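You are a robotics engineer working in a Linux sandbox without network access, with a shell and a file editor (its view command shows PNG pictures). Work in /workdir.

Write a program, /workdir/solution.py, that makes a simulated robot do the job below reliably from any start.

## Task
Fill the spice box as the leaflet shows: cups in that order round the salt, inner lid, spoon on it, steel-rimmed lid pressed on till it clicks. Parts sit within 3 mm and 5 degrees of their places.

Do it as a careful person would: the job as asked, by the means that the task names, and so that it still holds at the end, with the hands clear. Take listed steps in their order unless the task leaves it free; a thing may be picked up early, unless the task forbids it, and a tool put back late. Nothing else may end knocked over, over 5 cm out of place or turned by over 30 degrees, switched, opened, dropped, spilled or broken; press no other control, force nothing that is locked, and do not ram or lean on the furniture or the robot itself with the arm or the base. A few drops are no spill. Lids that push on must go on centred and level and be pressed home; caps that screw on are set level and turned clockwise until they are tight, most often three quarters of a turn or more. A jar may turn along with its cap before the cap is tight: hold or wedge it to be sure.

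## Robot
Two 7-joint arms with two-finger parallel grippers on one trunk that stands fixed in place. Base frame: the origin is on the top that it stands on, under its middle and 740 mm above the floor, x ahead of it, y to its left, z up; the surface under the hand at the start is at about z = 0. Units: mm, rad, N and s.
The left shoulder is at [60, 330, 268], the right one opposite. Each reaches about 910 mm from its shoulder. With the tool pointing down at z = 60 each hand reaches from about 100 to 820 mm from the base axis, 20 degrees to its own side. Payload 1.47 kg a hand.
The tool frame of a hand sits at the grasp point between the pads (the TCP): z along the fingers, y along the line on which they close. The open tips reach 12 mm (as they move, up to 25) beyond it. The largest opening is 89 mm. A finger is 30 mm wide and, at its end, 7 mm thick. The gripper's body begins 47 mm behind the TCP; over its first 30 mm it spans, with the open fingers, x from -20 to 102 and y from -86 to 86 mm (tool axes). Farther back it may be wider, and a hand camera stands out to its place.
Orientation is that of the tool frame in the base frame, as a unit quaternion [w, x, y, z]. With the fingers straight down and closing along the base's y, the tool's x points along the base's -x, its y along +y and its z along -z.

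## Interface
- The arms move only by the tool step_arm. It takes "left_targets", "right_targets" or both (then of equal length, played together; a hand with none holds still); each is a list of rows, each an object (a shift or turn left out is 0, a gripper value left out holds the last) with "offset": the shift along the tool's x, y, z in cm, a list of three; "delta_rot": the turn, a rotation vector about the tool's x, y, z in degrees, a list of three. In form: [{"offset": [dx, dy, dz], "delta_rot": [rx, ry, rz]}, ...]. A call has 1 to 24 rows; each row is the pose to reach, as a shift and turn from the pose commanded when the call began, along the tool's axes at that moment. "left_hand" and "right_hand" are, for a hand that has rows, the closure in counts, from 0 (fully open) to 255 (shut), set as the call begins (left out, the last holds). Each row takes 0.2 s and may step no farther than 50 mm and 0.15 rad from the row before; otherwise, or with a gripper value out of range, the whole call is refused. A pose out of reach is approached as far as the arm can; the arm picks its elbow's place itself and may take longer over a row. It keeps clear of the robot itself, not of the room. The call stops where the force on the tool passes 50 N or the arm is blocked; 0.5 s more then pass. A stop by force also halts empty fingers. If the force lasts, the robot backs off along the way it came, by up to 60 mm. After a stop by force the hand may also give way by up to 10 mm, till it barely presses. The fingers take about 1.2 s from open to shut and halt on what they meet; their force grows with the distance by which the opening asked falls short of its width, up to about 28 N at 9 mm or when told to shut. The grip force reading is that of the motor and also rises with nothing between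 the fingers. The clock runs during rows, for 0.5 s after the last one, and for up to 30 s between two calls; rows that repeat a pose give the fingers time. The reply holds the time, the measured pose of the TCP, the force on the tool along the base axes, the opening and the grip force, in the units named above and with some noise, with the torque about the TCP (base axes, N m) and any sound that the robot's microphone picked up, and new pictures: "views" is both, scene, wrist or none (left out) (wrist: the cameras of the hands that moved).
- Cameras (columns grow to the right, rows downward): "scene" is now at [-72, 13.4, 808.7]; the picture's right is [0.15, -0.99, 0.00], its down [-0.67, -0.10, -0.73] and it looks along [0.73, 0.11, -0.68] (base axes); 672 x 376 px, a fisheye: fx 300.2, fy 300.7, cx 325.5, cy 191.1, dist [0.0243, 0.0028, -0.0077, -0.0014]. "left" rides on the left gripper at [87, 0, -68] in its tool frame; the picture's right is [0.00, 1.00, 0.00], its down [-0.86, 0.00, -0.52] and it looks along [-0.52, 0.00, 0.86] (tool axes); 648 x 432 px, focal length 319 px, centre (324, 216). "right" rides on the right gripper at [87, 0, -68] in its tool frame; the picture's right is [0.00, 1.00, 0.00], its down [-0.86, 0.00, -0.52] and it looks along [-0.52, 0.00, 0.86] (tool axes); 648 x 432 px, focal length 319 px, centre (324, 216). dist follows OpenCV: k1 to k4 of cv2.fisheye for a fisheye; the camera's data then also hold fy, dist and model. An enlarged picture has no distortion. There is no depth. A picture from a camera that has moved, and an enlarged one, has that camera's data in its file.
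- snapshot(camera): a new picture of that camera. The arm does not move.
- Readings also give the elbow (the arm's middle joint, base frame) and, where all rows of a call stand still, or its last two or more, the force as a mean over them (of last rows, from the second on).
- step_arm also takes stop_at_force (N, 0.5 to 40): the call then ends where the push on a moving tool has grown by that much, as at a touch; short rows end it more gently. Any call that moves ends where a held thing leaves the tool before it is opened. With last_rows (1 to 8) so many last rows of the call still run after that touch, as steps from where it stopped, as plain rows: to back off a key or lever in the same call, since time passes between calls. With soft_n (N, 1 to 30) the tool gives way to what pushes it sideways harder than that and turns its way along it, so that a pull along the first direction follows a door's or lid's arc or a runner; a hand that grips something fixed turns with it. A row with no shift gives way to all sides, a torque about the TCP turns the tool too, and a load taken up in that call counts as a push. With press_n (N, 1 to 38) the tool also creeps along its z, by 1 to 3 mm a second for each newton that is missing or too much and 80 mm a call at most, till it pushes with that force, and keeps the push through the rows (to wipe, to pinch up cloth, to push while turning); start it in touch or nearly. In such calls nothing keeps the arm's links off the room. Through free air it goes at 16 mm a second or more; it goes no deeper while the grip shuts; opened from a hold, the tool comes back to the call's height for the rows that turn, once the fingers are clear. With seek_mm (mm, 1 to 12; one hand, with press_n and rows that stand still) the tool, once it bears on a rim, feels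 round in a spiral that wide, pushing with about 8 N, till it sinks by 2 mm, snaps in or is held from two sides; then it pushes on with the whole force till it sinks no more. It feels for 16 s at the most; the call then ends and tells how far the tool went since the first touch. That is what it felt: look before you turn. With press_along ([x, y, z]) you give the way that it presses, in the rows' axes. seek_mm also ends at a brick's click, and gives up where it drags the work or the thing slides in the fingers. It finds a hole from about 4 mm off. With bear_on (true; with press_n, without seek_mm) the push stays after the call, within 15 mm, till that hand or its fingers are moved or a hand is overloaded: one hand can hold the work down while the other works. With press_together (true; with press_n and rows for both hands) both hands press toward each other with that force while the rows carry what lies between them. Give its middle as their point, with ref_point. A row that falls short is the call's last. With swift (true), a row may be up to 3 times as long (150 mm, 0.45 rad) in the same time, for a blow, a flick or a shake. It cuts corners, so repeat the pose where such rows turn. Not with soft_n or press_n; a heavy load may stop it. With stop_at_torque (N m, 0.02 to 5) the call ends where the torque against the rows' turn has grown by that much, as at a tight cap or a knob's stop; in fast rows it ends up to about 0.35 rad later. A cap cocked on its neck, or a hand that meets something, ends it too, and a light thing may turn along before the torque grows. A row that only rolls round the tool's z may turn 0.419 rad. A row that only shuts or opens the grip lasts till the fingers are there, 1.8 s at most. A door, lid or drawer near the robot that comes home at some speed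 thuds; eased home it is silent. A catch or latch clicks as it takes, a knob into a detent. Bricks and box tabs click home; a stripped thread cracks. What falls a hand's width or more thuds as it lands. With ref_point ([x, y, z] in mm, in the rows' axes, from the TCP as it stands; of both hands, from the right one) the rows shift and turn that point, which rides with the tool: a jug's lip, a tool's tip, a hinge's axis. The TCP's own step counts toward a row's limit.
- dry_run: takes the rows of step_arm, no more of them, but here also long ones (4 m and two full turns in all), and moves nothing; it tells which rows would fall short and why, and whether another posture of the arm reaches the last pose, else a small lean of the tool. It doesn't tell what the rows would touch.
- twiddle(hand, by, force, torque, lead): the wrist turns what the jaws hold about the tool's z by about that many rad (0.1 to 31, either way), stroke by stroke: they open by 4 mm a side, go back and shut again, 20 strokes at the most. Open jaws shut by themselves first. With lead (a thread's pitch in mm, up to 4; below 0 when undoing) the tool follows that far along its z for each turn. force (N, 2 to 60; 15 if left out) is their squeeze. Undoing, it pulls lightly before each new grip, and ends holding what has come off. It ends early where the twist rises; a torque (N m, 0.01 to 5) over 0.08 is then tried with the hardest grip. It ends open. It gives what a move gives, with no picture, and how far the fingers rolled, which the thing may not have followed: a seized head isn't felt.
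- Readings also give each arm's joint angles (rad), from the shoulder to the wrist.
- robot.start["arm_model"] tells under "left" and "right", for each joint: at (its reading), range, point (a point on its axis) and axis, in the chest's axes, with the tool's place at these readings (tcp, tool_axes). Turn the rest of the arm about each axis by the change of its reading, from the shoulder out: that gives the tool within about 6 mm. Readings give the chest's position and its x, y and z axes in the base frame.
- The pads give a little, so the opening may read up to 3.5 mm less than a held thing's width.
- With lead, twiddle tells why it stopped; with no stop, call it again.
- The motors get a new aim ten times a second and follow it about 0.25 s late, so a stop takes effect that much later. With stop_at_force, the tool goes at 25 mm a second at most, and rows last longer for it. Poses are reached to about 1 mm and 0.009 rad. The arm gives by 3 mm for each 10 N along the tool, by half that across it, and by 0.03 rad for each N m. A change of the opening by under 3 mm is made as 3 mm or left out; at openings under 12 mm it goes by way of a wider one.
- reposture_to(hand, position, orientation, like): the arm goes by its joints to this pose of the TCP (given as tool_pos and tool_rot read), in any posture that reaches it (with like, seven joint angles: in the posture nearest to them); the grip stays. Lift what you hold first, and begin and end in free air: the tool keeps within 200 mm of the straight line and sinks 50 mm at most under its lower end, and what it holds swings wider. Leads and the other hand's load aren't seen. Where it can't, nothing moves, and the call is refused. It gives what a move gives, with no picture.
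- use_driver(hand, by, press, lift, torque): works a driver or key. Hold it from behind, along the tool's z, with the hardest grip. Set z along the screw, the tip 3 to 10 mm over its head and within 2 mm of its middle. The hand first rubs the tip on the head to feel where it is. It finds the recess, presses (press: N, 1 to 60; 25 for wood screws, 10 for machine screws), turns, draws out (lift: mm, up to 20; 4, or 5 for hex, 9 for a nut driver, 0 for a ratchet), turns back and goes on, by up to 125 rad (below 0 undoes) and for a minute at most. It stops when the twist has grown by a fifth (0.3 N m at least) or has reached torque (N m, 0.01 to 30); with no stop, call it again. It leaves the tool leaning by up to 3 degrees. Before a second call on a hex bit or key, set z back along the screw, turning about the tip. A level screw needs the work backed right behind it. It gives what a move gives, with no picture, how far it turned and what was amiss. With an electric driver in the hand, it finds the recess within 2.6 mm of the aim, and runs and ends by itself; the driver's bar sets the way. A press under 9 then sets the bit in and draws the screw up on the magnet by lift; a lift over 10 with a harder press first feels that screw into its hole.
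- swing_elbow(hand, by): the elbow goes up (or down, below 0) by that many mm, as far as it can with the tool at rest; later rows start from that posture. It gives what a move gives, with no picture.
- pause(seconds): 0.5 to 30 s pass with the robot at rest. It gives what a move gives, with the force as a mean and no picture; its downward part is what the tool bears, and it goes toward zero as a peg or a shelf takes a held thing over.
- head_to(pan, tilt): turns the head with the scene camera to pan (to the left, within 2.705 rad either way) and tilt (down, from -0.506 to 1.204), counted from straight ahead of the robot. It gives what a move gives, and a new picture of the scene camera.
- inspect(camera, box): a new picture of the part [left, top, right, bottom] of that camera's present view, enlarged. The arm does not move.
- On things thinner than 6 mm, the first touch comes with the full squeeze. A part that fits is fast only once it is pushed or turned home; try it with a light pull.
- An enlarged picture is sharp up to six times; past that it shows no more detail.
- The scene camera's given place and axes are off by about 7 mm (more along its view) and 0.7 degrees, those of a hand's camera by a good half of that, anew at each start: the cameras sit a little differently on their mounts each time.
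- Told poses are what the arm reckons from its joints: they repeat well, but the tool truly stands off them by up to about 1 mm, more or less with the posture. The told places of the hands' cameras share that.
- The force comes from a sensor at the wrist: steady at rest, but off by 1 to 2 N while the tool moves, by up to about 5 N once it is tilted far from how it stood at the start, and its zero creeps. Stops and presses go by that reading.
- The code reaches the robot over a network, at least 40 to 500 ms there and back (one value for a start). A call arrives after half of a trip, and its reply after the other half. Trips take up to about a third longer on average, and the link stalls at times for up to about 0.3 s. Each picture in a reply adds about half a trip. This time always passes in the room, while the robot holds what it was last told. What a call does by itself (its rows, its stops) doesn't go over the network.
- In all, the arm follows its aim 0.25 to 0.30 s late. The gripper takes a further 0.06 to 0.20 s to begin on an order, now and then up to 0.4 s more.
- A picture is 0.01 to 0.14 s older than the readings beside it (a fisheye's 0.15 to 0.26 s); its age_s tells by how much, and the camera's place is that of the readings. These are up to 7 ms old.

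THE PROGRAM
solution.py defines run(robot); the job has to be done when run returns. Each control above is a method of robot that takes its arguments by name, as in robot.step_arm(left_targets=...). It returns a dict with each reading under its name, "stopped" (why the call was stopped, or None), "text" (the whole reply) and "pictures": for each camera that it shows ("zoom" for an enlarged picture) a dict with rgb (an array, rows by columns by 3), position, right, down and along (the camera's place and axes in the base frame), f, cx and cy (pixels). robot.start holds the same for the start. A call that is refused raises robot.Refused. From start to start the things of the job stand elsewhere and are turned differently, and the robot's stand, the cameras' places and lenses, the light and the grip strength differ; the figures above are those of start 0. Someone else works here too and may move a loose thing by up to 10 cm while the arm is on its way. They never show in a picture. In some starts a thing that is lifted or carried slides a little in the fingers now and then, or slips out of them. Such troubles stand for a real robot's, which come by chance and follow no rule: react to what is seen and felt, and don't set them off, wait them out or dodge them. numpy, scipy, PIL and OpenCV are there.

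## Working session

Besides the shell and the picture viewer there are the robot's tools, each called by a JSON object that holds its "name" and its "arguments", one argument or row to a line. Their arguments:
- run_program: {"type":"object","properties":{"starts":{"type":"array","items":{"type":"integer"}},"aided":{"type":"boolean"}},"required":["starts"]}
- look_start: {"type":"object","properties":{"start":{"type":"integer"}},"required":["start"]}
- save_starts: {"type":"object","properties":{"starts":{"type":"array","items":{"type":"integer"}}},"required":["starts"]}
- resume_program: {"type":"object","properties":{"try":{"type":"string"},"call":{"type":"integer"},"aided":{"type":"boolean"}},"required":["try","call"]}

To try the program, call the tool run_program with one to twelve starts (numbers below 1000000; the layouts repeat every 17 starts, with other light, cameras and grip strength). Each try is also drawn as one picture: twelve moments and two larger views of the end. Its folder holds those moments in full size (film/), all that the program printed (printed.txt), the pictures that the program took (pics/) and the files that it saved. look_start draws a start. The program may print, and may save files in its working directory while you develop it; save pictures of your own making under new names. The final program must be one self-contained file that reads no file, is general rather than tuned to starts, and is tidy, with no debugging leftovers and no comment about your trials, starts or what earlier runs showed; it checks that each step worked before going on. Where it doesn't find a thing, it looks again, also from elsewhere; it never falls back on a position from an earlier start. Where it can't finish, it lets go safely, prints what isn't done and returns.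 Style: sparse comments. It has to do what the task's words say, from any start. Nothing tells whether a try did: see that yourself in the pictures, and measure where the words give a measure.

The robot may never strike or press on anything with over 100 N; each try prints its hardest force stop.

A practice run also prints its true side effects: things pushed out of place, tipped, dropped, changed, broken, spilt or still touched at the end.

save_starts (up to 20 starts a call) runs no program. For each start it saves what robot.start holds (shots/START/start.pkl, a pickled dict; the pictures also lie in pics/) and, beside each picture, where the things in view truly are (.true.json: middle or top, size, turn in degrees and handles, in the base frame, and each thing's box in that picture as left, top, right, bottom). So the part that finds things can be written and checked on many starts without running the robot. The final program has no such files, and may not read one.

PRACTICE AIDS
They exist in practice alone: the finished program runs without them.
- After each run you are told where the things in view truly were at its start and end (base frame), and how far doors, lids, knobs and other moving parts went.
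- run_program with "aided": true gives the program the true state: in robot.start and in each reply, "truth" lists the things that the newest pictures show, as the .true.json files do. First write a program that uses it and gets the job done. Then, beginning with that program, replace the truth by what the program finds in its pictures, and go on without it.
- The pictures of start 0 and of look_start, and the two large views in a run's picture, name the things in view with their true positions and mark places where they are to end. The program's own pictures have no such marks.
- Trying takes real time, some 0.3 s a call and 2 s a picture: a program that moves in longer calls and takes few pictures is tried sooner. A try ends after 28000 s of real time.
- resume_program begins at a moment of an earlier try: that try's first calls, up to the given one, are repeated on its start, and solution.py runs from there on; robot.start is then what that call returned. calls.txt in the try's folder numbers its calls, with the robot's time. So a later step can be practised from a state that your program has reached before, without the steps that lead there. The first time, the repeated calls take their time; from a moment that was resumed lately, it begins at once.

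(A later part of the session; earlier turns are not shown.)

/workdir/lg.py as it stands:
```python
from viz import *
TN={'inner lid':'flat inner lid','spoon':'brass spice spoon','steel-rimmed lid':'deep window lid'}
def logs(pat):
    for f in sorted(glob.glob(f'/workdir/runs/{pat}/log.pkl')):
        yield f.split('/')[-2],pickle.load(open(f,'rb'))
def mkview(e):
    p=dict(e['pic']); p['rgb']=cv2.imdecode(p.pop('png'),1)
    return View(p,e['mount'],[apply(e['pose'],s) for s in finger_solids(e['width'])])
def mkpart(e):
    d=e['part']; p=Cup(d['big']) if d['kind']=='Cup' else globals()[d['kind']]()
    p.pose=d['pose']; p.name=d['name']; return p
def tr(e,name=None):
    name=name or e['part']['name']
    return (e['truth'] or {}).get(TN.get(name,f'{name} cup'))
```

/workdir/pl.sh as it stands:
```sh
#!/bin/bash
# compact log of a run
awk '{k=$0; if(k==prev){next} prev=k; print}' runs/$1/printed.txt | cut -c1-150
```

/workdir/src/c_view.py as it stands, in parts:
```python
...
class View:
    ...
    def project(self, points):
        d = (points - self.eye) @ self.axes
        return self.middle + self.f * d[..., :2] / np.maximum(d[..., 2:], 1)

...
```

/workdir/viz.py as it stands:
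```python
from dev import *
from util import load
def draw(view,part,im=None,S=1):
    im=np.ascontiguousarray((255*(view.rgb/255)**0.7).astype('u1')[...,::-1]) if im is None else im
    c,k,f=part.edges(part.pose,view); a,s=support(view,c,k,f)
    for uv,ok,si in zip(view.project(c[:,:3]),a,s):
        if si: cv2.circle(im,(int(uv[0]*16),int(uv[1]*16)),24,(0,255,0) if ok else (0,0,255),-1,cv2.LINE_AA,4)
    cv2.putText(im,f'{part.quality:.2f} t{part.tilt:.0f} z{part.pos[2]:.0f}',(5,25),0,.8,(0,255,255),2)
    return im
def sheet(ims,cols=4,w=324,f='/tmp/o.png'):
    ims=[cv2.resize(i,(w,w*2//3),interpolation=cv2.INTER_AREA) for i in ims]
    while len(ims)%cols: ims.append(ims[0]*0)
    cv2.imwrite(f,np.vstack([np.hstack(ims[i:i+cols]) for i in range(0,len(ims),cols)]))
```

{"name": "run_program", "arguments": {
  "starts": [102,103,104,111,112,113,114,115,116,117,118],
  "aided": true
}}

```text
start 102: the program ran to its end; ended at 465 s after 371 calls; force stops 0; side effects: none; picture: runs/017_start102/film.png
truly, at the start (base frame, mm): round spice box middle [340.0, -50.0, 37.0], turned -90.0 degrees; turmeric cup middle [215.0, -207.0, 29.0], turned 28.0 degrees; mustard seed cup middle [156.0, -17.0, 17.0], turned -114.0 degrees; chilli powder cup middle [184.0, 297.0, 23.0], turned -128.0 degrees; urad dal cup middle [179.0, -331.0, 17.0], turned 117.0 degrees; cumin seed cup middle [500.0, 0.0, 29.0], turned -90.0 degrees; red lentil cup middle [237.0, 146.0, 29.0], turned 2.0 degrees; cardamom cup middle [495.0, -65.0, 29.0], turned -103.0 degrees; coriander seed cup middle [286.0, -295.0, 29.0], turned 171.0 degrees; salt cup middle [301.0, 358.0, 29.0], turned 158.0 degrees; flat inner lid middle [420.0, 195.0, 22.0], turned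 -90.0 degrees; brass spice spoon middle [308.0, -428.0, 26.0], turned -90.0 degrees; deep window lid middle [485.0, -332.0, 36.0], turned 22.0 degrees; blue work board middle [370.0, -50.0, 10.0], turned -90.0 degrees; spice box leaflet middle [646.0, 161.0, 133.0], turned -90.0 degrees
truly, at the end (base frame, mm): round spice box middle [340.0, -50.0, 37.0], turned -90.0 degrees; turmeric cup middle [215.0, -207.0, 29.0], turned 28.0 degrees; mustard seed cup middle [156.0, -17.0, 17.0], turned -114.0 degrees; chilli powder cup middle [184.0, 297.0, 23.0], turned -128.0 degrees; urad dal cup middle [183.0, -333.0, 23.0], turned 121.0 degrees; cumin seed cup middle [500.0, 0.0, 29.0], turned -90.0 degrees; red lentil cup middle [237.0, 146.0, 29.0], turned 2.0 degrees; cardamom cup middle [495.0, -65.0, 29.0], turned -103.0 degrees; coriander seed cup middle [286.0, -295.0, 29.0], turned 171.0 degrees; salt cup middle [340.0, -51.0, 33.0], turned 98.0 degrees; flat inner lid middle [420.0, 195.0, 22.0], turned -90.0 degrees; brass spice spoon middle [308.0, -428.0, 26.0], turned -90.0 degrees; deep window lid middle [485.0, -332.0, 36.0], turned 22.0 degrees

start 103: the program ran to its end; ended at 530 s after 358 calls; force stops 0; side effects: none; picture: runs/017_start103/film.png
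truly, at the start (base frame, mm): round spice box middle [340.0, -150.0, 37.0], turned -90.0 degrees; turmeric cup middle [217.0, -576.0, 29.0], turned -70.0 degrees; mustard seed cup middle [215.0, 215.0, 29.0], turned 87.0 degrees; chilli powder cup middle [254.0, 79.0, 29.0], turned -96.0 degrees; urad dal cup middle [157.0, -410.0, 17.0], turned 5.0 degrees; cumin seed cup middle [484.0, -52.0, 29.0], turned 168.0 degrees; red lentil cup middle [172.0, 15.0, 17.0], turned -103.0 degrees; cardamom cup middle [509.0, -192.0, 29.0], turned 73.0 degrees; coriander seed cup middle [152.0, -238.0, 17.0], turned -83.0 degrees; salt cup middle [233.0, 294.0, 25.0], turned 171.0 degrees; flat inner lid middle [420.0, 95.0, 22.0], turned -90.0 degrees; brass spice spoon middle [308.0, -528.0, 26.0], turned -90.0 degrees; deep window lid middle [480.0, -381.0, 36.0], turned 90.0 degrees; spice box leaflet middle [645.0, 50.0, 133.0], turned -90.0 degrees; blue work board middle [370.0, -150.0, 10.0], turned -90.0 degrees
truly, at the end (base frame, mm): round spice box middle [340.0, -150.0, 37.0], turned -90.0 degrees; turmeric cup middle [408.0, -149.0, 33.0], turned 19.0 degrees; mustard seed cup middle [388.0, -102.0, 33.0], turned 159.0 degrees; chilli powder cup middle [339.0, -83.0, 33.0], turned -151.0 degrees; urad dal cup middle [292.0, -103.0, 33.0], turned 170.0 degrees; cumin seed cup middle [273.0, -150.0, 33.0], turned 142.0 degrees; red lentil cup middle [294.0, -198.0, 33.0], turned -97.0 degrees; cardamom cup middle [340.0, -217.0, 33.0], turned 26.0 degrees; coriander seed cup middle [387.0, -196.0, 33.0], turned 162.0 degrees; salt cup middle [341.0, -150.0, 33.0], turned 63.0 degrees; flat inner lid middle [342.0, -150.0, 60.0], turned -120.0 degrees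; brass spice spoon middle [290.0, -150.0, 59.0], turned -89.0 degrees; deep window lid middle [340.0, -150.0, 76.0], turned 119.0 degrees

start 104: the program ran to its end; ended at 494 s after 338 calls; force stops 0; side effects: none; picture: runs/017_start104/film.png
truly, at the start (base frame, mm): round spice box middle [340.0, -50.0, 37.0], turned -90.0 degrees; turmeric cup middle [174.0, -294.0, 17.0], turned 2.0 degrees; mustard seed cup middle [174.0, 172.0, 17.0], turned 60.0 degrees; chilli powder cup middle [181.0, 40.0, 22.0], turned 101.0 degrees; cumin seed cup middle [489.0, 14.0, 29.0], turned 14.0 degrees; red lentil cup middle [272.0, 277.0, 29.0], turned 138.0 degrees; cardamom cup middle [559.0, -147.0, 22.0], turned -172.0 degrees; coriander seed cup middle [185.0, -102.0, 23.0], turned 37.0 degrees; salt cup middle [217.0, 378.0, 29.0], turned -173.0 degrees; flat inner lid middle [420.0, 195.0, 22.0], turned -90.0 degrees; brass spice spoon middle [308.0, -428.0, 26.0], turned -90.0 degrees; deep window lid middle [425.0, -295.0, 36.0], turned -90.0 degrees; spice box leaflet middle [645.0, 150.0, 133.0], turned -90.0 degrees; blue work board middle [370.0, -50.0, 10.0], turned -90.0 degrees
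truly, at the end (base frame, mm): round spice box middle [340.0, -50.0, 37.0], turned -90.0 degrees; turmeric cup middle [408.0, -50.0, 33.0], turned -34.0 degrees; mustard seed cup middle [387.0, -2.0, 33.0], turned 154.0 degrees; chilli powder cup middle [340.0, 16.0, 33.0], turned 160.0 degrees; urad dal cup middle [292.0, -2.0, 33.0], turned -81.0 degrees; cumin seed cup middle [274.0, -49.0, 33.0], turned -15.0 degrees; red lentil cup middle [293.0, -98.0, 33.0], turned 14.0 degrees; cardamom cup middle [340.0, -117.0, 33.0], turned 92.0 degrees; coriander seed cup middle [388.0, -97.0, 33.0], turned 173.0 degrees; salt cup middle [341.0, -49.0, 33.0], turned 113.0 degrees; flat inner lid middle [341.0, -50.0, 60.0], turned -130.0 degrees; brass spice spoon middle [289.0, -51.0, 59.0], turned -90.0 degrees; deep window lid middle [340.0, -50.0, 76.0], turned -50.0 degrees

start 111: the program ran to its end; ended at 455 s after 328 calls; force stops 0; side effects: none; picture: runs/017_start111/film.png
truly, at the start (base frame, mm): round spice box middle [340.0, 150.0, 37.0], turned -90.0 degrees; turmeric cup middle [176.0, 195.0, 17.0], turned 102.0 degrees; chilli powder cup middle [258.0, 318.0, 29.0], turned 115.0 degrees; urad dal cup middle [210.0, -206.0, 29.0], turned -68.0 degrees; cumin seed cup middle [494.0, 218.0, 29.0], turned -54.0 degrees; red lentil cup middle [169.0, 67.0, 17.0], turned 21.0 degrees; cardamom cup middle [505.0, 47.0, 29.0], turned -106.0 degrees; coriander seed cup middle [148.0, -86.0, 17.0], turned -131.0 degrees; flat inner lid middle [417.0, 426.0, 22.0], turned -2.0 degrees; brass spice spoon middle [308.0, -228.0, 26.0], turned -90.0 degrees; deep window lid middle [500.0, -152.0, 36.0], turned 86.0 degrees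; blue work board middle [370.0, 150.0, 10.0], turned -90.0 degrees; spice box leaflet middle [648.0, 354.0, 133.0], turned -90.0 degrees
truly, at the end (base frame, mm): round spice box middle [340.0, 150.0, 37.0], turned -90.0 degrees; turmeric cup middle [407.0, 151.0, 33.0], turned 143.0 degrees; mustard seed cup middle [388.0, 197.0, 33.0], turned 9.0 degrees; chilli powder cup middle [341.0, 216.0, 33.0], turned 81.0 degrees; urad dal cup middle [292.0, 198.0, 33.0], turned 22.0 degrees; cumin seed cup middle [273.0, 149.0, 33.0], turned -83.0 degrees; red lentil cup middle [292.0, 102.0, 33.0], turned 10.0 degrees; cardamom cup middle [340.0, 82.0, 33.0], turned -126.0 degrees; coriander seed cup middle [387.0, 102.0, 33.0], turned -83.0 degrees; salt cup middle [340.0, 151.0, 33.0], turned 64.0 degrees; flat inner lid middle [341.0, 150.0, 60.0], turned -42.0 degrees; brass spice spoon middle [290.0, 150.0, 59.0], turned -90.0 degrees; deep window lid middle [340.0, 150.0, 76.0], turned 126.0 degrees

start 112: the program ran to its end; ended at 472 s after 317 calls; force stops 0; side effects: none; picture: runs/017_start112/film.png
truly, at the start (base frame, mm): round spice box middle [340.0, -50.0, 37.0], turned -90.0 degrees; turmeric cup middle [179.0, -39.0, 17.0], turned -10.0 degrees; mustard seed cup middle [283.0, 211.0, 29.0], turned 2.0 degrees; chilli powder cup middle [173.0, 21.0, 17.0], turned -179.0 degrees; urad dal cup middle [180.0, -231.0, 17.0], turned 70.0 degrees; cumin seed cup middle [497.0, 34.0, 29.0], turned -27.0 degrees; red lentil cup middle [154.0, 183.0, 17.0], turned 159.0 degrees; cardamom cup middle [505.0, -64.0, 29.0], turned -16.0 degrees; coriander seed cup middle [249.0, -432.0, 29.0], turned 109.0 degrees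; salt cup middle [215.0, 356.0, 29.0], turned 118.0 degrees; flat inner lid middle [420.0, 195.0, 22.0], turned -90.0 degrees; brass spice spoon middle [308.0, -428.0, 26.0], turned -90.0 degrees; deep window lid middle [478.0, -328.0, 36.0], turned 76.0 degrees; blue work board middle [370.0, -50.0, 10.0], turned -90.0 degrees; spice box leaflet middle [645.0, 150.0, 133.0], turned -90.0 degrees
truly, at the end (base frame, mm): round spice box middle [340.0, -50.0, 37.0], turned -90.0 degrees; turmeric cup middle [407.0, -50.0, 33.0], turned 109.0 degrees; mustard seed cup middle [388.0, -3.0, 33.0], turned 44.0 degrees; chilli powder cup middle [340.0, 17.0, 33.0], turned -157.0 degrees; urad dal cup middle [292.0, -3.0, 33.0], turned -170.0 degrees; cumin seed cup middle [273.0, -50.0, 33.0], turned -58.0 degrees; red lentil cup middle [293.0, -97.0, 33.0], turned 81.0 degrees; cardamom cup middle [339.0, -117.0, 33.0], turned -56.0 degrees; coriander seed cup middle [388.0, -98.0, 33.0], turned 100.0 degrees; salt cup middle [340.0, -50.0, 33.0], turned 44.0 degrees; flat inner lid middle [340.0, -50.0, 60.0], turned -130.0 degrees; brass spice spoon middle [288.0, -51.0, 59.0], turned -90.0 degrees; deep window lid middle [340.0, -50.0, 76.0], turned 116.0 degrees

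start 113: the program ran to its end; ended at 471 s after 329 calls; force stops 0; side effects: none; picture: runs/017_start113/film.png
truly, at the start (base frame, mm): round spice box middle [340.0, -150.0, 37.0], turned -90.0 degrees; turmeric cup middle [180.0, -154.0, 22.0], turned -58.0 degrees; mustard seed cup middle [149.0, 122.0, 17.0], turned -26.0 degrees; chilli powder cup middle [164.0, 213.0, 17.0], turned -29.0 degrees; urad dal cup middle [213.0, -565.0, 29.0], turned 141.0 degrees; cumin seed cup middle [506.0, -60.0, 29.0], turned -95.0 degrees; red lentil cup middle [170.0, -32.0, 17.0], turned 57.0 degrees; cardamom cup middle [490.0, -168.0, 29.0], turned 85.0 degrees; coriander seed cup middle [218.0, -455.0, 29.0], turned -180.0 degrees; salt cup middle [246.0, 254.0, 29.0], turned 12.0 degrees; flat inner lid middle [420.0, 95.0, 22.0], turned -90.0 degrees; brass spice spoon middle [308.0, -528.0, 26.0], turned -90.0 degrees; deep window lid middle [489.0, -469.0, 36.0], turned -63.0 degrees; spice box leaflet middle [645.0, 50.0, 133.0], turned -90.0 degrees; blue work board middle [370.0, -150.0, 10.0], turned -90.0 degrees
truly, at the end (base frame, mm): round spice box middle [340.0, -150.0, 37.0], turned -90.0 degrees; turmeric cup middle [407.0, -150.0, 33.0], turned -115.0 degrees; mustard seed cup middle [388.0, -102.0, 33.0], turned -11.0 degrees; chilli powder cup middle [340.0, -82.0, 33.0], turned -56.0 degrees; urad dal cup middle [293.0, -102.0, 33.0], turned -129.0 degrees; cumin seed cup middle [273.0, -150.0, 33.0], turned -124.0 degrees; red lentil cup middle [293.0, -197.0, 33.0], turned 75.0 degrees; cardamom cup middle [340.0, -217.0, 33.0], turned 21.0 degrees; coriander seed cup middle [388.0, -197.0, 33.0],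 turned -177.0 degrees; salt cup middle [340.0, -149.0, 33.0], turned -32.0 degrees; flat inner lid middle [339.0, -150.0, 60.0], turned -120.0 degrees; brass spice spoon middle [289.0, -151.0, 59.0], turned -90.0 degrees; deep window lid middle [340.0, -150.0, 76.0], turned -24.0 degrees

start 114: the program ran to its end; ended at 478 s after 356 calls; force stops 0; side effects: none; picture: runs/017_start114/film.png
truly, at the start (base frame, mm): round spice box middle [340.0, -50.0, 37.0], turned -90.0 degrees; turmeric cup middle [246.0, -307.0, 29.0], turned 113.0 degrees; mustard seed cup middle [246.0, 325.0, 29.0], turned 68.0 degrees; chilli powder cup middle [179.0, 15.0, 22.0], turned 180.0 degrees; urad dal cup middle [173.0, -278.0, 17.0], turned 63.0 degrees; cumin seed cup middle [487.0, 42.0, 29.0], turned 6.0 degrees; red lentil cup middle [160.0, 74.0, 17.0], turned -81.0 degrees; cardamom cup middle [492.0, -59.0, 29.0], turned 84.0 degrees; coriander seed cup middle [177.0, -424.0, 17.0], turned -144.0 degrees; salt cup middle [153.0, 193.0, 17.0], turned 88.0 degrees; flat inner lid middle [420.0, 195.0, 22.0], turned -90.0 degrees; brass spice spoon middle [308.0, -428.0, 26.0], turned -90.0 degrees; deep window lid middle [462.0, -393.0, 36.0], turned 11.0 degrees; spice box leaflet middle [645.0, 150.0, 133.0], turned -90.0 degrees; blue work board middle [370.0, -50.0, 10.0], turned -90.0 degrees
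truly, at the end (base frame, mm): round spice box middle [340.0, -50.0, 37.0], turned -90.0 degrees; turmeric cup middle [408.0, -50.0, 33.0], turned 109.0 degrees; mustard seed cup middle [388.0, -3.0, 33.0], turned 113.0 degrees; chilli powder cup middle [341.0, 17.0, 33.0], turned -163.0 degrees; urad dal cup middle [293.0, -3.0, 33.0], turned -161.0 degrees; cumin seed cup middle [273.0, -49.0, 33.0], turned -26.0 degrees; red lentil cup middle [292.0, -97.0, 33.0], turned -63.0 degrees; cardamom cup middle [340.0, -117.0, 33.0], turned 11.0 degrees; coriander seed cup middle [388.0, -98.0, 33.0], turned -116.0 degrees; salt cup middle [340.0, -49.0, 33.0], turned 74.0 degrees; flat inner lid middle [340.0, -51.0, 60.0], turned -124.0 degrees; brass spice spoon middle [291.0, -51.0, 59.0], turned -91.0 degrees; deep window lid middle [340.0, -50.0, 76.0], turned 61.0 degrees

start 115: the program ran to its end; ended at 367 s after 246 calls; force stops 0; side effects: none; picture: runs/017_start115/film.png
truly, at the start (base frame, mm): round spice box middle [340.0, -50.0, 37.0], turned -90.0 degrees; turmeric cup middle [207.0, -241.0, 29.0], turned -62.0 degrees; mustard seed cup middle [180.0, 20.0, 22.0], turned 163.0 degrees; chilli powder cup middle [171.0, 179.0, 17.0], turned -46.0 degrees; urad dal cup middle [170.0, -329.0, 17.0], turned 114.0 degrees; cumin seed cup middle [500.0, 0.0, 29.0], turned -90.0 degrees; red lentil cup middle [277.0, 181.0, 29.0], turned 145.0 degrees; cardamom cup middle [532.0, -157.0, 29.0], turned 159.0 degrees; coriander seed cup middle [168.0, -118.0, 17.0], turned -171.0 degrees; salt cup middle [221.0, 372.0, 29.0], turned 87.0 degrees; flat inner lid middle [420.0, 195.0, 22.0], turned -90.0 degrees; brass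 spice spoon middle [308.0, -428.0, 26.0], turned -90.0 degrees; deep window lid middle [495.0, -348.0, 36.0], turned 174.0 degrees; spice box leaflet middle [645.0, 150.0, 133.0], turned -90.0 degrees; blue work board middle [370.0, -50.0, 10.0], turned -90.0 degrees
truly, at the end (base frame, mm): round spice box middle [340.0, -50.0, 37.0], turned -90.0 degrees; turmeric cup middle [207.0, -241.0, 29.0], turned -62.0 degrees; mustard seed cup middle [180.0, 20.0, 22.0], turned 163.0 degrees; chilli powder cup middle [178.0, 223.0, 17.0], turned 7.0 degrees; urad dal cup middle [293.0, -4.0, 33.0], turned -96.0 degrees; cumin seed cup middle [500.0, 0.0, 29.0], turned -90.0 degrees; red lentil cup middle [277.0, 181.0, 29.0], turned 145.0 degrees; cardamom cup middle [532.0, -157.0, 29.0], turned 159.0 degrees; coriander seed cup middle [168.0, -118.0, 17.0], turned -171.0 degrees; salt cup middle [340.0, -50.0, 33.0], turned 12.0 degrees; flat inner lid middle [420.0, 195.0, 22.0], turned -90.0 degrees; brass spice spoon middle [308.0, -428.0, 26.0], turned -90.0 degrees; deep window lid middle [495.0, -348.0, 36.0], turned 174.0 degrees

start 116: the program ran to its end; ended at 547 s after 405 calls; force stops 0; side effects: none; picture: runs/017_start116/film.png
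truly, at the start (base frame, mm): round spice box middle [340.0, -150.0, 37.0], turned -90.0 degrees; turmeric cup middle [151.0, -144.0, 17.0], turned 98.0 degrees; mustard seed cup middle [176.0, 229.0, 17.0], turned 82.0 degrees; chilli powder cup middle [168.0, 135.0, 17.0], turned 101.0 degrees; cumin seed cup middle [500.0, -100.0, 29.0], turned -90.0 degrees; red lentil cup middle [153.0, 42.0, 17.0], turned 28.0 degrees; cardamom cup middle [523.0, -219.0, 29.0], turned 116.0 degrees; coriander seed cup middle [249.0, -348.0, 29.0], turned 167.0 degrees; salt cup middle [275.0, 82.0, 29.0], turned -73.0 degrees; flat inner lid middle [420.0, 95.0, 22.0], turned -90.0 degrees; brass spice spoon middle [308.0, -528.0, 26.0], turned -90.0 degrees; deep window lid middle [502.0, -440.0, 36.0], turned -166.0 degrees; blue work board middle [370.0, -150.0, 10.0], turned -90.0 degrees; spice box leaflet middle [650.0, 67.0, 133.0], turned -90.0 degrees
truly, at the end (base frame, mm): round spice box middle [340.0, -150.0, 37.0], turned -90.0 degrees; turmeric cup middle [407.0, -150.0, 33.0], turned 34.0 degrees; mustard seed cup middle [388.0, -103.0, 33.0], turned 152.0 degrees; chilli powder cup middle [340.0, -83.0, 33.0], turned 120.0 degrees; urad dal cup middle [293.0, -102.0, 33.0], turned 135.0 degrees; cumin seed cup middle [274.0, -150.0, 33.0], turned -118.0 degrees; red lentil cup middle [293.0, -197.0, 33.0], turned 9.0 degrees; cardamom cup middle [340.0, -217.0, 33.0], turned 118.0 degrees; coriander seed cup middle [388.0, -197.0, 33.0], turned 131.0 degrees; salt cup middle [341.0, -150.0, 33.0], turned -88.0 degrees; flat inner lid middle [340.0, -149.0, 60.0], turned -120.0 degrees; brass spice spoon middle [291.0, -151.0, 59.0], turned -91.0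 degrees; deep window lid middle [340.0, -150.0, 76.0], turned -125.0 degrees

start 117: the program ran to its end; ended at 667 s after 458 calls; force stops 0; side effects: none; picture: runs/017_start117/film.png
truly, at the start (base frame, mm): round spice box middle [340.0, 50.0, 37.0], turned -90.0 degrees; turmeric cup middle [173.0, -248.0, 17.0], turned 176.0 degrees; mustard seed cup middle [156.0, 248.0, 17.0], turned -20.0 degrees; chilli powder cup middle [181.0, 3.0, 17.0], turned 169.0 degrees; urad dal cup middle [147.0, -81.0, 17.0], turned -93.0 degrees; cumin seed cup middle [494.0, 132.0, 29.0], turned 119.0 degrees; red lentil cup middle [147.0, 106.0, 17.0], turned -18.0 degrees; cardamom cup middle [560.0, -38.0, 22.0], turned 94.0 degrees; coriander seed cup middle [186.0, -361.0, 23.0], turned -78.0 degrees; salt cup middle [316.0, 450.0, 29.0], turned -69.0 degrees; flat inner lid middle [420.0, 295.0, 22.0], turned -90.0 degrees; brass spice spoon middle [308.0, -328.0, 26.0], turned -90.0 degrees; deep window lid middle [506.0, -223.0, 36.0], turned 52.0 degrees; blue work board middle [370.0, 50.0, 10.0], turned -90.0 degrees; spice box leaflet middle [647.0, 248.0, 133.0], turned -89.0 degrees
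truly, at the end (base frame, mm): round spice box middle [340.0, 50.0, 37.0], turned -90.0 degrees; turmeric cup middle [407.0, 50.0, 33.0], turned 142.0 degrees; mustard seed cup middle [387.0, 98.0, 33.0], turned 15.0 degrees; chilli powder cup middle [339.0, 117.0, 33.0], turned -153.0 degrees; urad dal cup middle [292.0, 98.0, 33.0], turned -63.0 degrees; cumin seed cup middle [494.0, 132.0, 29.0], turned 119.0 degrees; red lentil cup middle [147.0, 106.0, 17.0], turned -18.0 degrees; cardamom cup middle [560.0, -38.0, 22.0], turned 94.0 degrees; coriander seed cup middle [121.0, -405.0, 20.0], turned -71.0 degrees; salt cup middle [340.0, 50.0, 33.0], turned -144.0 degrees; flat inner lid middle [420.0, 295.0, 22.0], turned -90.0 degrees; brass spice spoon middle [308.0, -328.0, 26.0], turned -90.0 degrees; deep window lid middle [506.0, -223.0, 36.0], turned 52.0 degrees

start 118: the program ran to its end; ended at 622 s after 436 calls; force stops 0; side effects: none; picture: runs/017_start118/film.png
truly, at the start (base frame, mm): round spice box middle [340.0, -50.0, 37.0], turned -90.0 degrees; turmeric cup middle [247.0, -411.0, 29.0], turned -100.0 degrees; mustard seed cup middle [162.0, 376.0, 20.0], turned 80.0 degrees; chilli powder cup middle [166.0, -205.0, 17.0], turned 21.0 degrees; urad dal cup middle [223.0, -518.0, 20.0], turned 174.0 degrees; cumin seed cup middle [500.0, 0.0, 29.0], turned -90.0 degrees; red lentil cup middle [299.0, 398.0, 22.0], turned -15.0 degrees; cardamom cup middle [509.0, -134.0, 29.0], turned 93.0 degrees; coriander seed cup middle [213.0, -301.0, 29.0], turned 64.0 degrees; salt cup middle [165.0, 207.0, 17.0], turned -169.0 degrees; flat inner lid middle [420.0, 195.0, 22.0], turned -90.0 degrees; brass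 spice spoon middle [308.0, -428.0, 26.0], turned -90.0 degrees; deep window lid middle [482.0, -354.0, 36.0], turned 127.0 degrees; blue work board middle [370.0, -50.0, 10.0], turned -90.0 degrees; spice box leaflet middle [645.0, 150.0, 133.0], turned -90.0 degrees
truly, at the end (base frame, mm): round spice box middle [340.0, -50.0, 37.0], turned -90.0 degrees; turmeric cup middle [408.0, -50.0, 33.0], turned -72.0 degrees; mustard seed cup middle [388.0, -3.0, 33.0], turned -26.0 degrees; chilli powder cup middle [340.0, 17.0, 33.0], turned 16.0 degrees; urad dal cup middle [293.0, -2.0, 33.0], turned 63.0 degrees; cumin seed cup middle [273.0, -51.0, 33.0], turned -74.0 degrees; red lentil cup middle [293.0, -98.0, 33.0], turned -135.0 degrees; cardamom cup middle [339.0, -117.0, 33.0], turned 108.0 degrees; coriander seed cup middle [387.0, -98.0, 33.0], turned 21.0 degrees; salt cup middle [340.0, -50.0, 33.0], turned 176.0 degrees; flat inner lid middle [339.0, -51.0, 60.0], turned -130.0 degrees; brass spice spoon middle [290.0, -52.0, 59.0], turned -90.0 degrees; deep window lid middle [340.0, -50.0, 76.0], turned 177.0 degrees
```

```bash
cd /workdir && ./pl.sh 017_start102 | sed -n '/DONE salt/,$p' | head -50; echo ======; ./pl.sh 017_start115 | sed -n '/DONE urad/,$p' | head -50
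```

```text
DONE salt 121.2 [0. 0. 0.]
 plan urad dal True right 3.8 side -15 lean 24 [-0.1 -0.6 -0.   2.8  0.   1.4  0.1]
   see urad dal [ 181.8 -333.1   17.9] 0.1 0.85
      colour [ 0.15  0.2   4.86 -3.1 ] [3. 9.]
   near [ 181.2 -333.    17.2] 0.2 0.86
   grip 43.6 [-0.3  0.4 -0.5]
   STOP stopped in row 1 (right hand): the held thing left the tool; the commanded pose is now the measured one
Trying again: the urad dal slipped out of the fingers
   see urad dal [ 185.5 -334.9   23.7] 25.2 0.9
      colour [ 0.02 -0.13  3.97 -3.  ] [22. 51.]
   see urad dal [ 185.  -334.8   23.3] 25.1 0.91
      colour [ 0.03 -0.09  4.14 -3.04] [18. 38.]
   see urad dal [ 287.7 -296.6   29.7] 0.1 0.87
      colour [ 0.26  0.41  4.19 -2.66] [ 4. 12.]
   see urad dal [ 182.7 -334.6   21. ] 24.1 0.94
      colour [ 0.15  0.2   4.88 -3.01] [ 3. 10.]
 plan urad dal False right 7.2 side -29 lean 37 [-0.5 -0.3 -0.1  2.6  0.1  1.5 -0.2]
   see urad dal [ 185.3 -336.    23.2] 25.4 0.93
      colour [-0.03 -0.21  3.92 -4.73] [34. 96.]
   see urad dal [ 185.8 -336.2   23.5] 25.4 0.92
      colour [-0.04 -0.2   3.95 -4.68] [32. 93.]
   see urad dal [ 287.8 -298.3   29.9] 0.1 0.84
      colour [ 0.26  0.4   4.28 -2.58] [ 3. 12.]
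   see urad dal [ 183.2 -334.8   21.6] 24.2 0.92
      colour [ 0.15  0.19  4.88 -3.02] [ 3. 10.]
 plan urad dal False right 7.1 side -27 lean 36 [-0.4 -0.3 -0.1  2.6  0.1  1.5 -0.1]
   see urad dal [ 185.6 -335.9   23.3] 25.4 0.95
      colour [-0.04 -0.2   3.9  -4.71] [33. 94.]
   see urad dal [ 185.9 -336.    23.5] 25.4 0.92
      colour [-0.03 -0.2   3.88 -4.74] [33. 96.]
   see urad dal [ 287.9 -298.1   29.8] 0.1 0.88
      colour [ 0.26  0.4   4.32 -2.63] [ 3. 12.]
   see urad dal [ 182.1 -334.6   20. ] 24.0 0.93
      colour [ 0.15  0.2   4.92 -3.05] [ 3. 10.]
 plan urad dal False right 7.1 side -27 lean 36 [-0.4 -0.3 -0.1  2.6  0.1  1.5 -0.1]
   see urad dal [ 185.6 -336.1   23.3] 25.4 0.91
      colour [-0.04 -0.21  3.84 -4.76] [36. 99.]
   see urad dal [ 186.  -336.2   23.7] 25.4 0.91
      colour [-0.04 -0.2   3.96 -4.83] [36. 94.]
   see urad dal [ 287.9 -298.2   29.9] 0.1 0.85
      colour [ 0.25  0.41  4.32 -2.61] [ 2. 12.]
   see urad dal [ 182.8 -334.7   20.5] 24.1 0.94
      colour [ 0.15  0.2   4.88 -3.02] [ 3. 10.]
 plan urad dal False right 7.3 side -30 lean 37 [-0.5 -0.3 -0.1  2.6  0.1  1.5 -0.2]
   see urad dal [ 185.4 -335.8   23.3] 25.4 0.93
      colour [-0.05 -0.21  3.96 -4.72] [35. 94.]
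   see urad dal [ 185.7 -336.1   23.6] 25.4 0.89
      colour [-0.03 -0.2   3.86 -4.73] [33. 96.]
   see urad dal [ 288.1 -298.7   30.4] 0.0 0.85
      colour [ 0.25  0.4   4.32 -2.57] [ 2. 12.]
======
DONE urad dal 160.6 [0. 0. 0.]
 plan chilli powder True left 7.3 side -45 lean 12 [ 0.9 -0.7 -0.   2.8  0.   1.2  0.1]
   see chilli powder [171.  178.3  18.6] 0.1 0.9
      colour [ 0.89  0.1   3.88 -4.28] [  0. 118.]
   near [170.8 178.5  18.1] 0.4 0.9
   grip 41.6 [-0.1  0.7  0.2]
   STOP stopped in row 5 (left hand): the held thing left the tool; the commanded pose is now the measured one
Trying again: the chilli powder slipped out of the fingers
   see chilli powder [186.4 166.7  23.4] 78.8 0.36
   see chilli powder [182.7 214.2  23.8] 24.6 0.5
   see chilli powder [276.7 180.3  30.2] 0.1 0.88
      colour [ 0.61  0.49  4.44 -3.1 ] [ 0. 76.]
   see chilli powder [179.   19.4  22.1] 21.6 0.98
      colour [ 0.04 -0.01  3.92 -3.58] [ 2. 31.]
   see chilli powder [222.  159.4  32. ] 84.3 0.47
   see chilli powder [177.2 226.5  18.2] 29.0 0.54
   see chilli powder [275.5 181.3  28.9] 0.0 0.88
      colour [ 0.61  0.5   4.45 -3.1 ] [ 0. 79.]
   see chilli powder [178.   20.   20.7] 21.0 0.96
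      colour [ 0.05  0.    4.03 -3.99] [ 0. 36.]
   see chilli powder [ 166.3 -116.1   19.6] 0.1 0.85
      colour [ 0.15  0.38  4.62 -2.71] [ 1. 12.]
   see chilli powder [223.1 161.3  32.8] 84.4 0.48
   see chilli powder [178.1 216.8  23. ] 0.0 0.47
   see chilli powder [276.3 181.5  29.4] 0.0 0.91
      colour [ 0.61  0.49  4.36 -3.11] [ 0. 79.]
   see chilli powder [179.   20.2  21.2] 21.3 0.95
      colour [ 0.05  0.    4.1  -4.01] [ 1. 35.]
   see chilli powder [ 167.4 -115.6   20.7] 0.0 0.84
      colour [ 0.16  0.37  4.71 -2.71] [ 1. 12.]
   see chilli powder [220.9 163.5  24. ] 84.6 0.53
   see chilli powder [176.2 227.3  17.5] 29.9 0.47
   see chilli powder [275.  181.2  29.4] 0.0 0.9
      colour [ 0.6   0.5   4.61 -3.12] [ 0. 76.]
   see chilli powder [177.7  20.   21.5] 21.2 0.96
      colour [ 0.05  0.    3.87 -4.03] [ 0. 41.]
   see chilli powder [496.7   0.2  29.7] 0.1 0.88
      colour [ 0.2   0.26  4.35 -3.08] [ 1. 10.]
   see chilli powder [176.1 228.8  16.7] 27.7 0.5
   see chilli powder [273.8 180.4  27.8] 0.0 0.92
      colour [ 0.61  0.49  4.56 -3.12] [ 0. 77.]
   see chilli powder [176.4  19.1  22.6] 21.5 0.97
      colour [ 0.04 -0.    3.96 -3.87] [ 0. 36.]
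   see chilli powder [219.3 -70.2  27.2] 82.7 0.5
   see chilli powder [496.    0.1  31.1] 0.1 0.9
      colour [ 0.2   0.25  4.34 -3.12] [ 1. 11.]
   see chilli powder [275.5 181.7  31.3] 0.1 0.89
      colour [ 0.61  0.49  4.54 -3.13] [ 0. 77.]
   see chilli powder [187.7 231.3  20.9] 0.0 0.59
   see chilli powder [185.7  36.5  20.3] 78.1 0.5
```

```bash
cd /workdir && ./pl.sh 017_start117 | sed -n '/DONE turm/,$p' | head -40; grep -c 'Trying' runs/017_*/printed.txt | tr '\n' ' '
```

```text
DONE turmeric 289.3 [0. 0. 0.]
 plan coriander seed False right 6.6 side -14 lean 27 [-0.4 -0.5 -0.   2.7  0.   1.4 -0.2]
   see coriander seed [ 187.9 -361.5   24.5] 31.1 0.97
      colour [ 0.13 -0.06  4.27 -4.4 ] [ 8. 56.]
   see coriander seed [ 194.  -363.6   30.6] 83.9 0.58
   see coriander seed [ 185.5 -360.9   22.8] 30.5 0.94
      colour [ 0.16  0.35  4.79 -2.51] [ 2. 15.]
 plan coriander seed False right 6.5 side -14 lean 28 [-0.4 -0.5 -0.   2.7  0.   1.4 -0.2]
   see coriander seed [ 187.8 -361.6   24.2] 31.1 0.96
      colour [ 0.13 -0.03  4.24 -4.53] [ 9. 59.]
   see coriander seed [ 187.7 -361.5   24.2] 31.1 0.93
      colour [ 0.13 -0.05  4.3  -4.44] [ 9. 56.]
   see coriander seed [ 185.5 -360.8   22.9] 30.5 0.94
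      colour [ 0.16  0.36  4.72 -2.51] [ 1. 14.]
 plan coriander seed False right 6.5 side -12 lean 27 [-0.4 -0.5 -0.   2.7  0.   1.4 -0.2]
   see coriander seed [ 188.  -361.6   24.2] 31.1 0.93
      colour [ 0.12 -0.06  4.3  -4.51] [11. 61.]
   see coriander seed [ 194.8 -365.9   30.7] 92.0 0.65
   see coriander seed [ 185.4 -360.7   22.7] 30.5 0.95
      colour [ 0.16  0.36  4.67 -2.52] [ 1. 13.]
 plan coriander seed False right 6.5 side -14 lean 28 [-0.4 -0.5 -0.   2.7  0.   1.4 -0.2]
   see coriander seed [ 187.7 -361.6   24.3] 31.1 0.92
      colour [ 0.13 -0.05  4.23 -4.45] [ 9. 57.]
   see coriander seed [ 187.5 -361.6   24.1] 31.1 0.94
      colour [ 0.14 -0.05  4.29 -4.42] [ 9. 56.]
   see coriander seed [ 185.7 -360.8   22.7] 30.6 0.96
      colour [ 0.16  0.36  4.74 -2.51] [ 1. 14.]
 plan coriander seed False right 6.5 side -12 lean 27 [-0.4 -0.5 -0.   2.7  0.   1.4 -0.2]
   see coriander seed [ 188.  -361.7   24.4] 31.1 0.96
      colour [ 0.12 -0.06  4.38 -4.43] [ 9. 55.]
   see coriander seed [ 192.4 -363.5   28.5] 84.6 0.66
   see coriander seed [ 185.1 -360.7   22.3] 30.5 0.92
      colour [ 0.16  0.36  4.67 -2.51] [ 1. 14.]
Trying again: the coriander seed could not be lined up
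   see coriander seed [ 185.1 -360.7   22.5] 30.5 0.96
      colour [ 0.16  0.36  4.75 -2.53] [ 1. 14.]
 plan coriander seed False right 6.5 side -12 lean 27 [-0.4 -0.5 -0.   2.7  0.   1.4 -0.2]
   see coriander seed [ 188.1 -361.6   24.3] 31.1 0.93
      colour [ 0.13 -0.06  4.29 -4.5 ] [10. 60.]
   see coriander seed [ 195.7 -364.6   31.3] 89.2 0.77
runs/017_start102/printed.txt:7 runs/017_start103/printed.txt:1 runs/017_start104/printed.txt:0 runs/017_start111/printed.txt:1 runs/017_start112/printed.txt:1 runs/017_start113/printed.txt:0 runs/017_start114/printed.txt:2 runs/017_start115/printed.txt:7 runs/017_start116/printed.txt:1 runs/017_start117/printed.txt:7 runs/017_start118/printed.txt:3 
```

```bash
cd /workdir && cat > t22.py <<'E'
from lg import *
ims=[]
for r,L in logs('017_start115'):
    k=0
    for e in L:
        if e['part'] and e['part']['name']=='chilli powder' and e['stack'][0]=='zoom' and e['stack'][1]=='recognise':
            t=tr(e); v=mkview(e)
            if t and np.linalg.norm(v.project(np.array(t['centre']))-v.size/2)<120:
                print(e['t'],t); ims.append(np.ascontiguousarray((255*(v.rgb/255)**0.7).astype('u1')[...,::-1]))
            if len(ims)>5: break
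sheet(ims[:6],3,500)
E
python3 t22.py | cut -c1-250; grep -h -B3 -A6 'held thing' runs/017_*/printed.txt | grep -v colour | cut -c1-110 | grep -E 'STOP|Trying|see|--|grip' | head -80
```

```text
170.0 {'name': 'chilli powder cup', 'centre': [171.0, 179.0, 17.0], 'size': [44.0, 42.0, 34.0], 'yaw': -46.0, 'tilt': 0, 'foot_top_z': [0.0, 34.0]}
186.6 {'name': 'chilli powder cup', 'centre': [178.0, 223.0, 17.0], 'size': [44.0, 42.0, 34.0], 'yaw': 7.0, 'tilt': 180, 'foot_top_z': [0.0, 34.0]}
192.2 {'name': 'chilli powder cup', 'centre': [178.0, 223.0, 17.0], 'size': [44.0, 42.0, 34.0], 'yaw': 7.0, 'tilt': 180, 'foot_top_z': [0.0, 34.0]}
200.0 {'name': 'chilli powder cup', 'centre': [178.0, 223.0, 17.0], 'size': [44.0, 42.0, 34.0], 'yaw': 7.0, 'tilt': 180, 'foot_top_z': [0.0, 34.0]}
209.8 {'name': 'chilli powder cup', 'centre': [178.0, 223.0, 17.0], 'size': [44.0, 42.0, 34.0], 'yaw': 7.0, 'tilt': 180, 'foot_top_z': [0.0, 34.0]}
216.9 {'name': 'chilli powder cup', 'centre': [178.0, 223.0, 17.0], 'size': [44.0, 42.0, 34.0], 'yaw': 7.0, 'tilt': 180, 'foot_top_z': [0.0, 34.0]}
   grip 43.6 [-0.3  0.4 -0.5]
   STOP stopped in row 1 (right hand): the held thing left the tool; the commanded pose is now the measured on
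Trying again: the urad dal slipped out of the fingers
   see urad dal [ 185.5 -334.9   23.7] 25.2 0.9
   see urad dal [ 185.  -334.8   23.3] 25.1 0.91
   see urad dal [ 287.7 -296.6   29.7] 0.1 0.87
--
   grip 42.8 [-0.3  0.4 -0.4]
   STOP stopped in row 5 (left hand): the held thing left the tool; the commanded pose is now the measured one
Trying again: the chilli powder slipped out of the fingers
   see chilli powder [253.7  58.   29.5] 0.0 0.05
   see chilli powder [217.5  82.5  30. ] 80.6 0.92
   see chilli powder [217.7  82.2  33.5] 83.3 0.9
--
   grip 43.6 [-0.5  0.2  0.2]
   STOP stopped in row 4 (left hand): the held thing left the tool; the commanded pose is now the measured one
Trying again: the turmeric slipped out of the fingers
   see turmeric [214.3 -68.9  32.3] 78.9 0.38
   see turmeric [169.5 -69.8  18.1] 0.1 0.92
   see turmeric [169.5 -69.7  17. ] 0.1 0.92
--
   grip 42.4 [ 0.3 -0.   0.3]
   STOP stopped in row 7 (right hand): the held thing left the tool; the commanded pose is now the measured on
Trying again: the coriander seed slipped out of the fingers
   see coriander seed [ 292.6 -406.7   28.9] 85.7 0.37
   see coriander seed [ 249.9 -439.4   31.5] 82.6 0.78
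 plan coriander seed False right 8.3 side -87 lean 47 [-1.   0.2 -0.1  2.   0.3  1.7  0.3]
   see coriander seed [ 250.7 -437.1   29.6] 79.7 0.76
--
   see inner lid [421.2 196.1  12.7] 0.4 0.83
   grip 18.1 [-0.5  0.1  0.5]
   STOP stopped in row 6 (left hand): the held thing left the tool; the commanded pose is now the measured one
Trying again: the inner lid slipped out of the fingers
   see inner lid [429.3 109.3  22.4] 0.4 0.07
   see inner lid [418.3 161.8  12.5] 0.5 0.85
   see inner lid [417.8 162.3  12.7] 0.3 0.73
--
   grip 41.6 [-0.1  0.7  0.2]
   STOP stopped in row 5 (left hand): the held thing left the tool; the commanded pose is now the measured one
Trying again: the chilli powder slipped out of the fingers
   see chilli powder [186.4 166.7  23.4] 78.8 0.36
   see chilli powder [182.7 214.2  23.8] 24.6 0.5
   see chilli powder [276.7 180.3  30.2] 0.1 0.88
   see chilli powder [179.   19.4  22.1] 21.6 0.98
--
   grip 43.2 [ 0.1  0.1 -0.7]
   STOP stopped in row 10 (left hand): the held thing left the tool; the commanded pose is now the measured on
Trying again: the chilli powder slipped out of the fingers
   see chilli powder [301.5 -81.6  35.4] 106.5 0.73
   see chilli powder [292.1 -97.3  40. ] 0.0 0.74
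   see chilli powder [153.7  43.7  17.6] 0.1 0.89
--
   grip 43.7 [0.  0.1 0.2]
   STOP stopped in row 5 (right hand): the held thing left the tool; the commanded pose is now the measured on
Trying again: the coriander seed slipped out of the fingers
Stopped, because the coriander seed could not be placed. Not done: coriander seed, cardamom, red lentil, cumin
--
   see None [ 223.1 -516.5   20.8] 81.8 0.89
   grip 42.0 [ 0.4 -0.1 -0.2]
   STOP stopped in row 5 (right hand): the held thing left the tool; the commanded pose is now the measured on
Trying again: the cup slipped out of the fingers
   see None [ 246.  -544.8   26. ] 28.2 0.42
   see None [ 291.1 -576.1   21.4] 83.9 0.85
   see None [ 291.4 -575.5   20.8] 82.8 0.91
--
   grip 42.0 [ 0.7 -0.3 -0.4]
   STOP stopped in row 3 (right hand): the held thing left the tool; the commanded pose is now the measured on
Trying again: the cumin seed slipped out of the fingers
   see cumin seed [499.8   6.2  29.1] 0.1 0.86
 plan cumin seed True right 4.6 side 165 lean 0 [ 0.7  0.3 -0.   1.8 -0.   1.  -2.2]
   see cumin seed [500.2   6.2  29.3] 0.0 0.88
```

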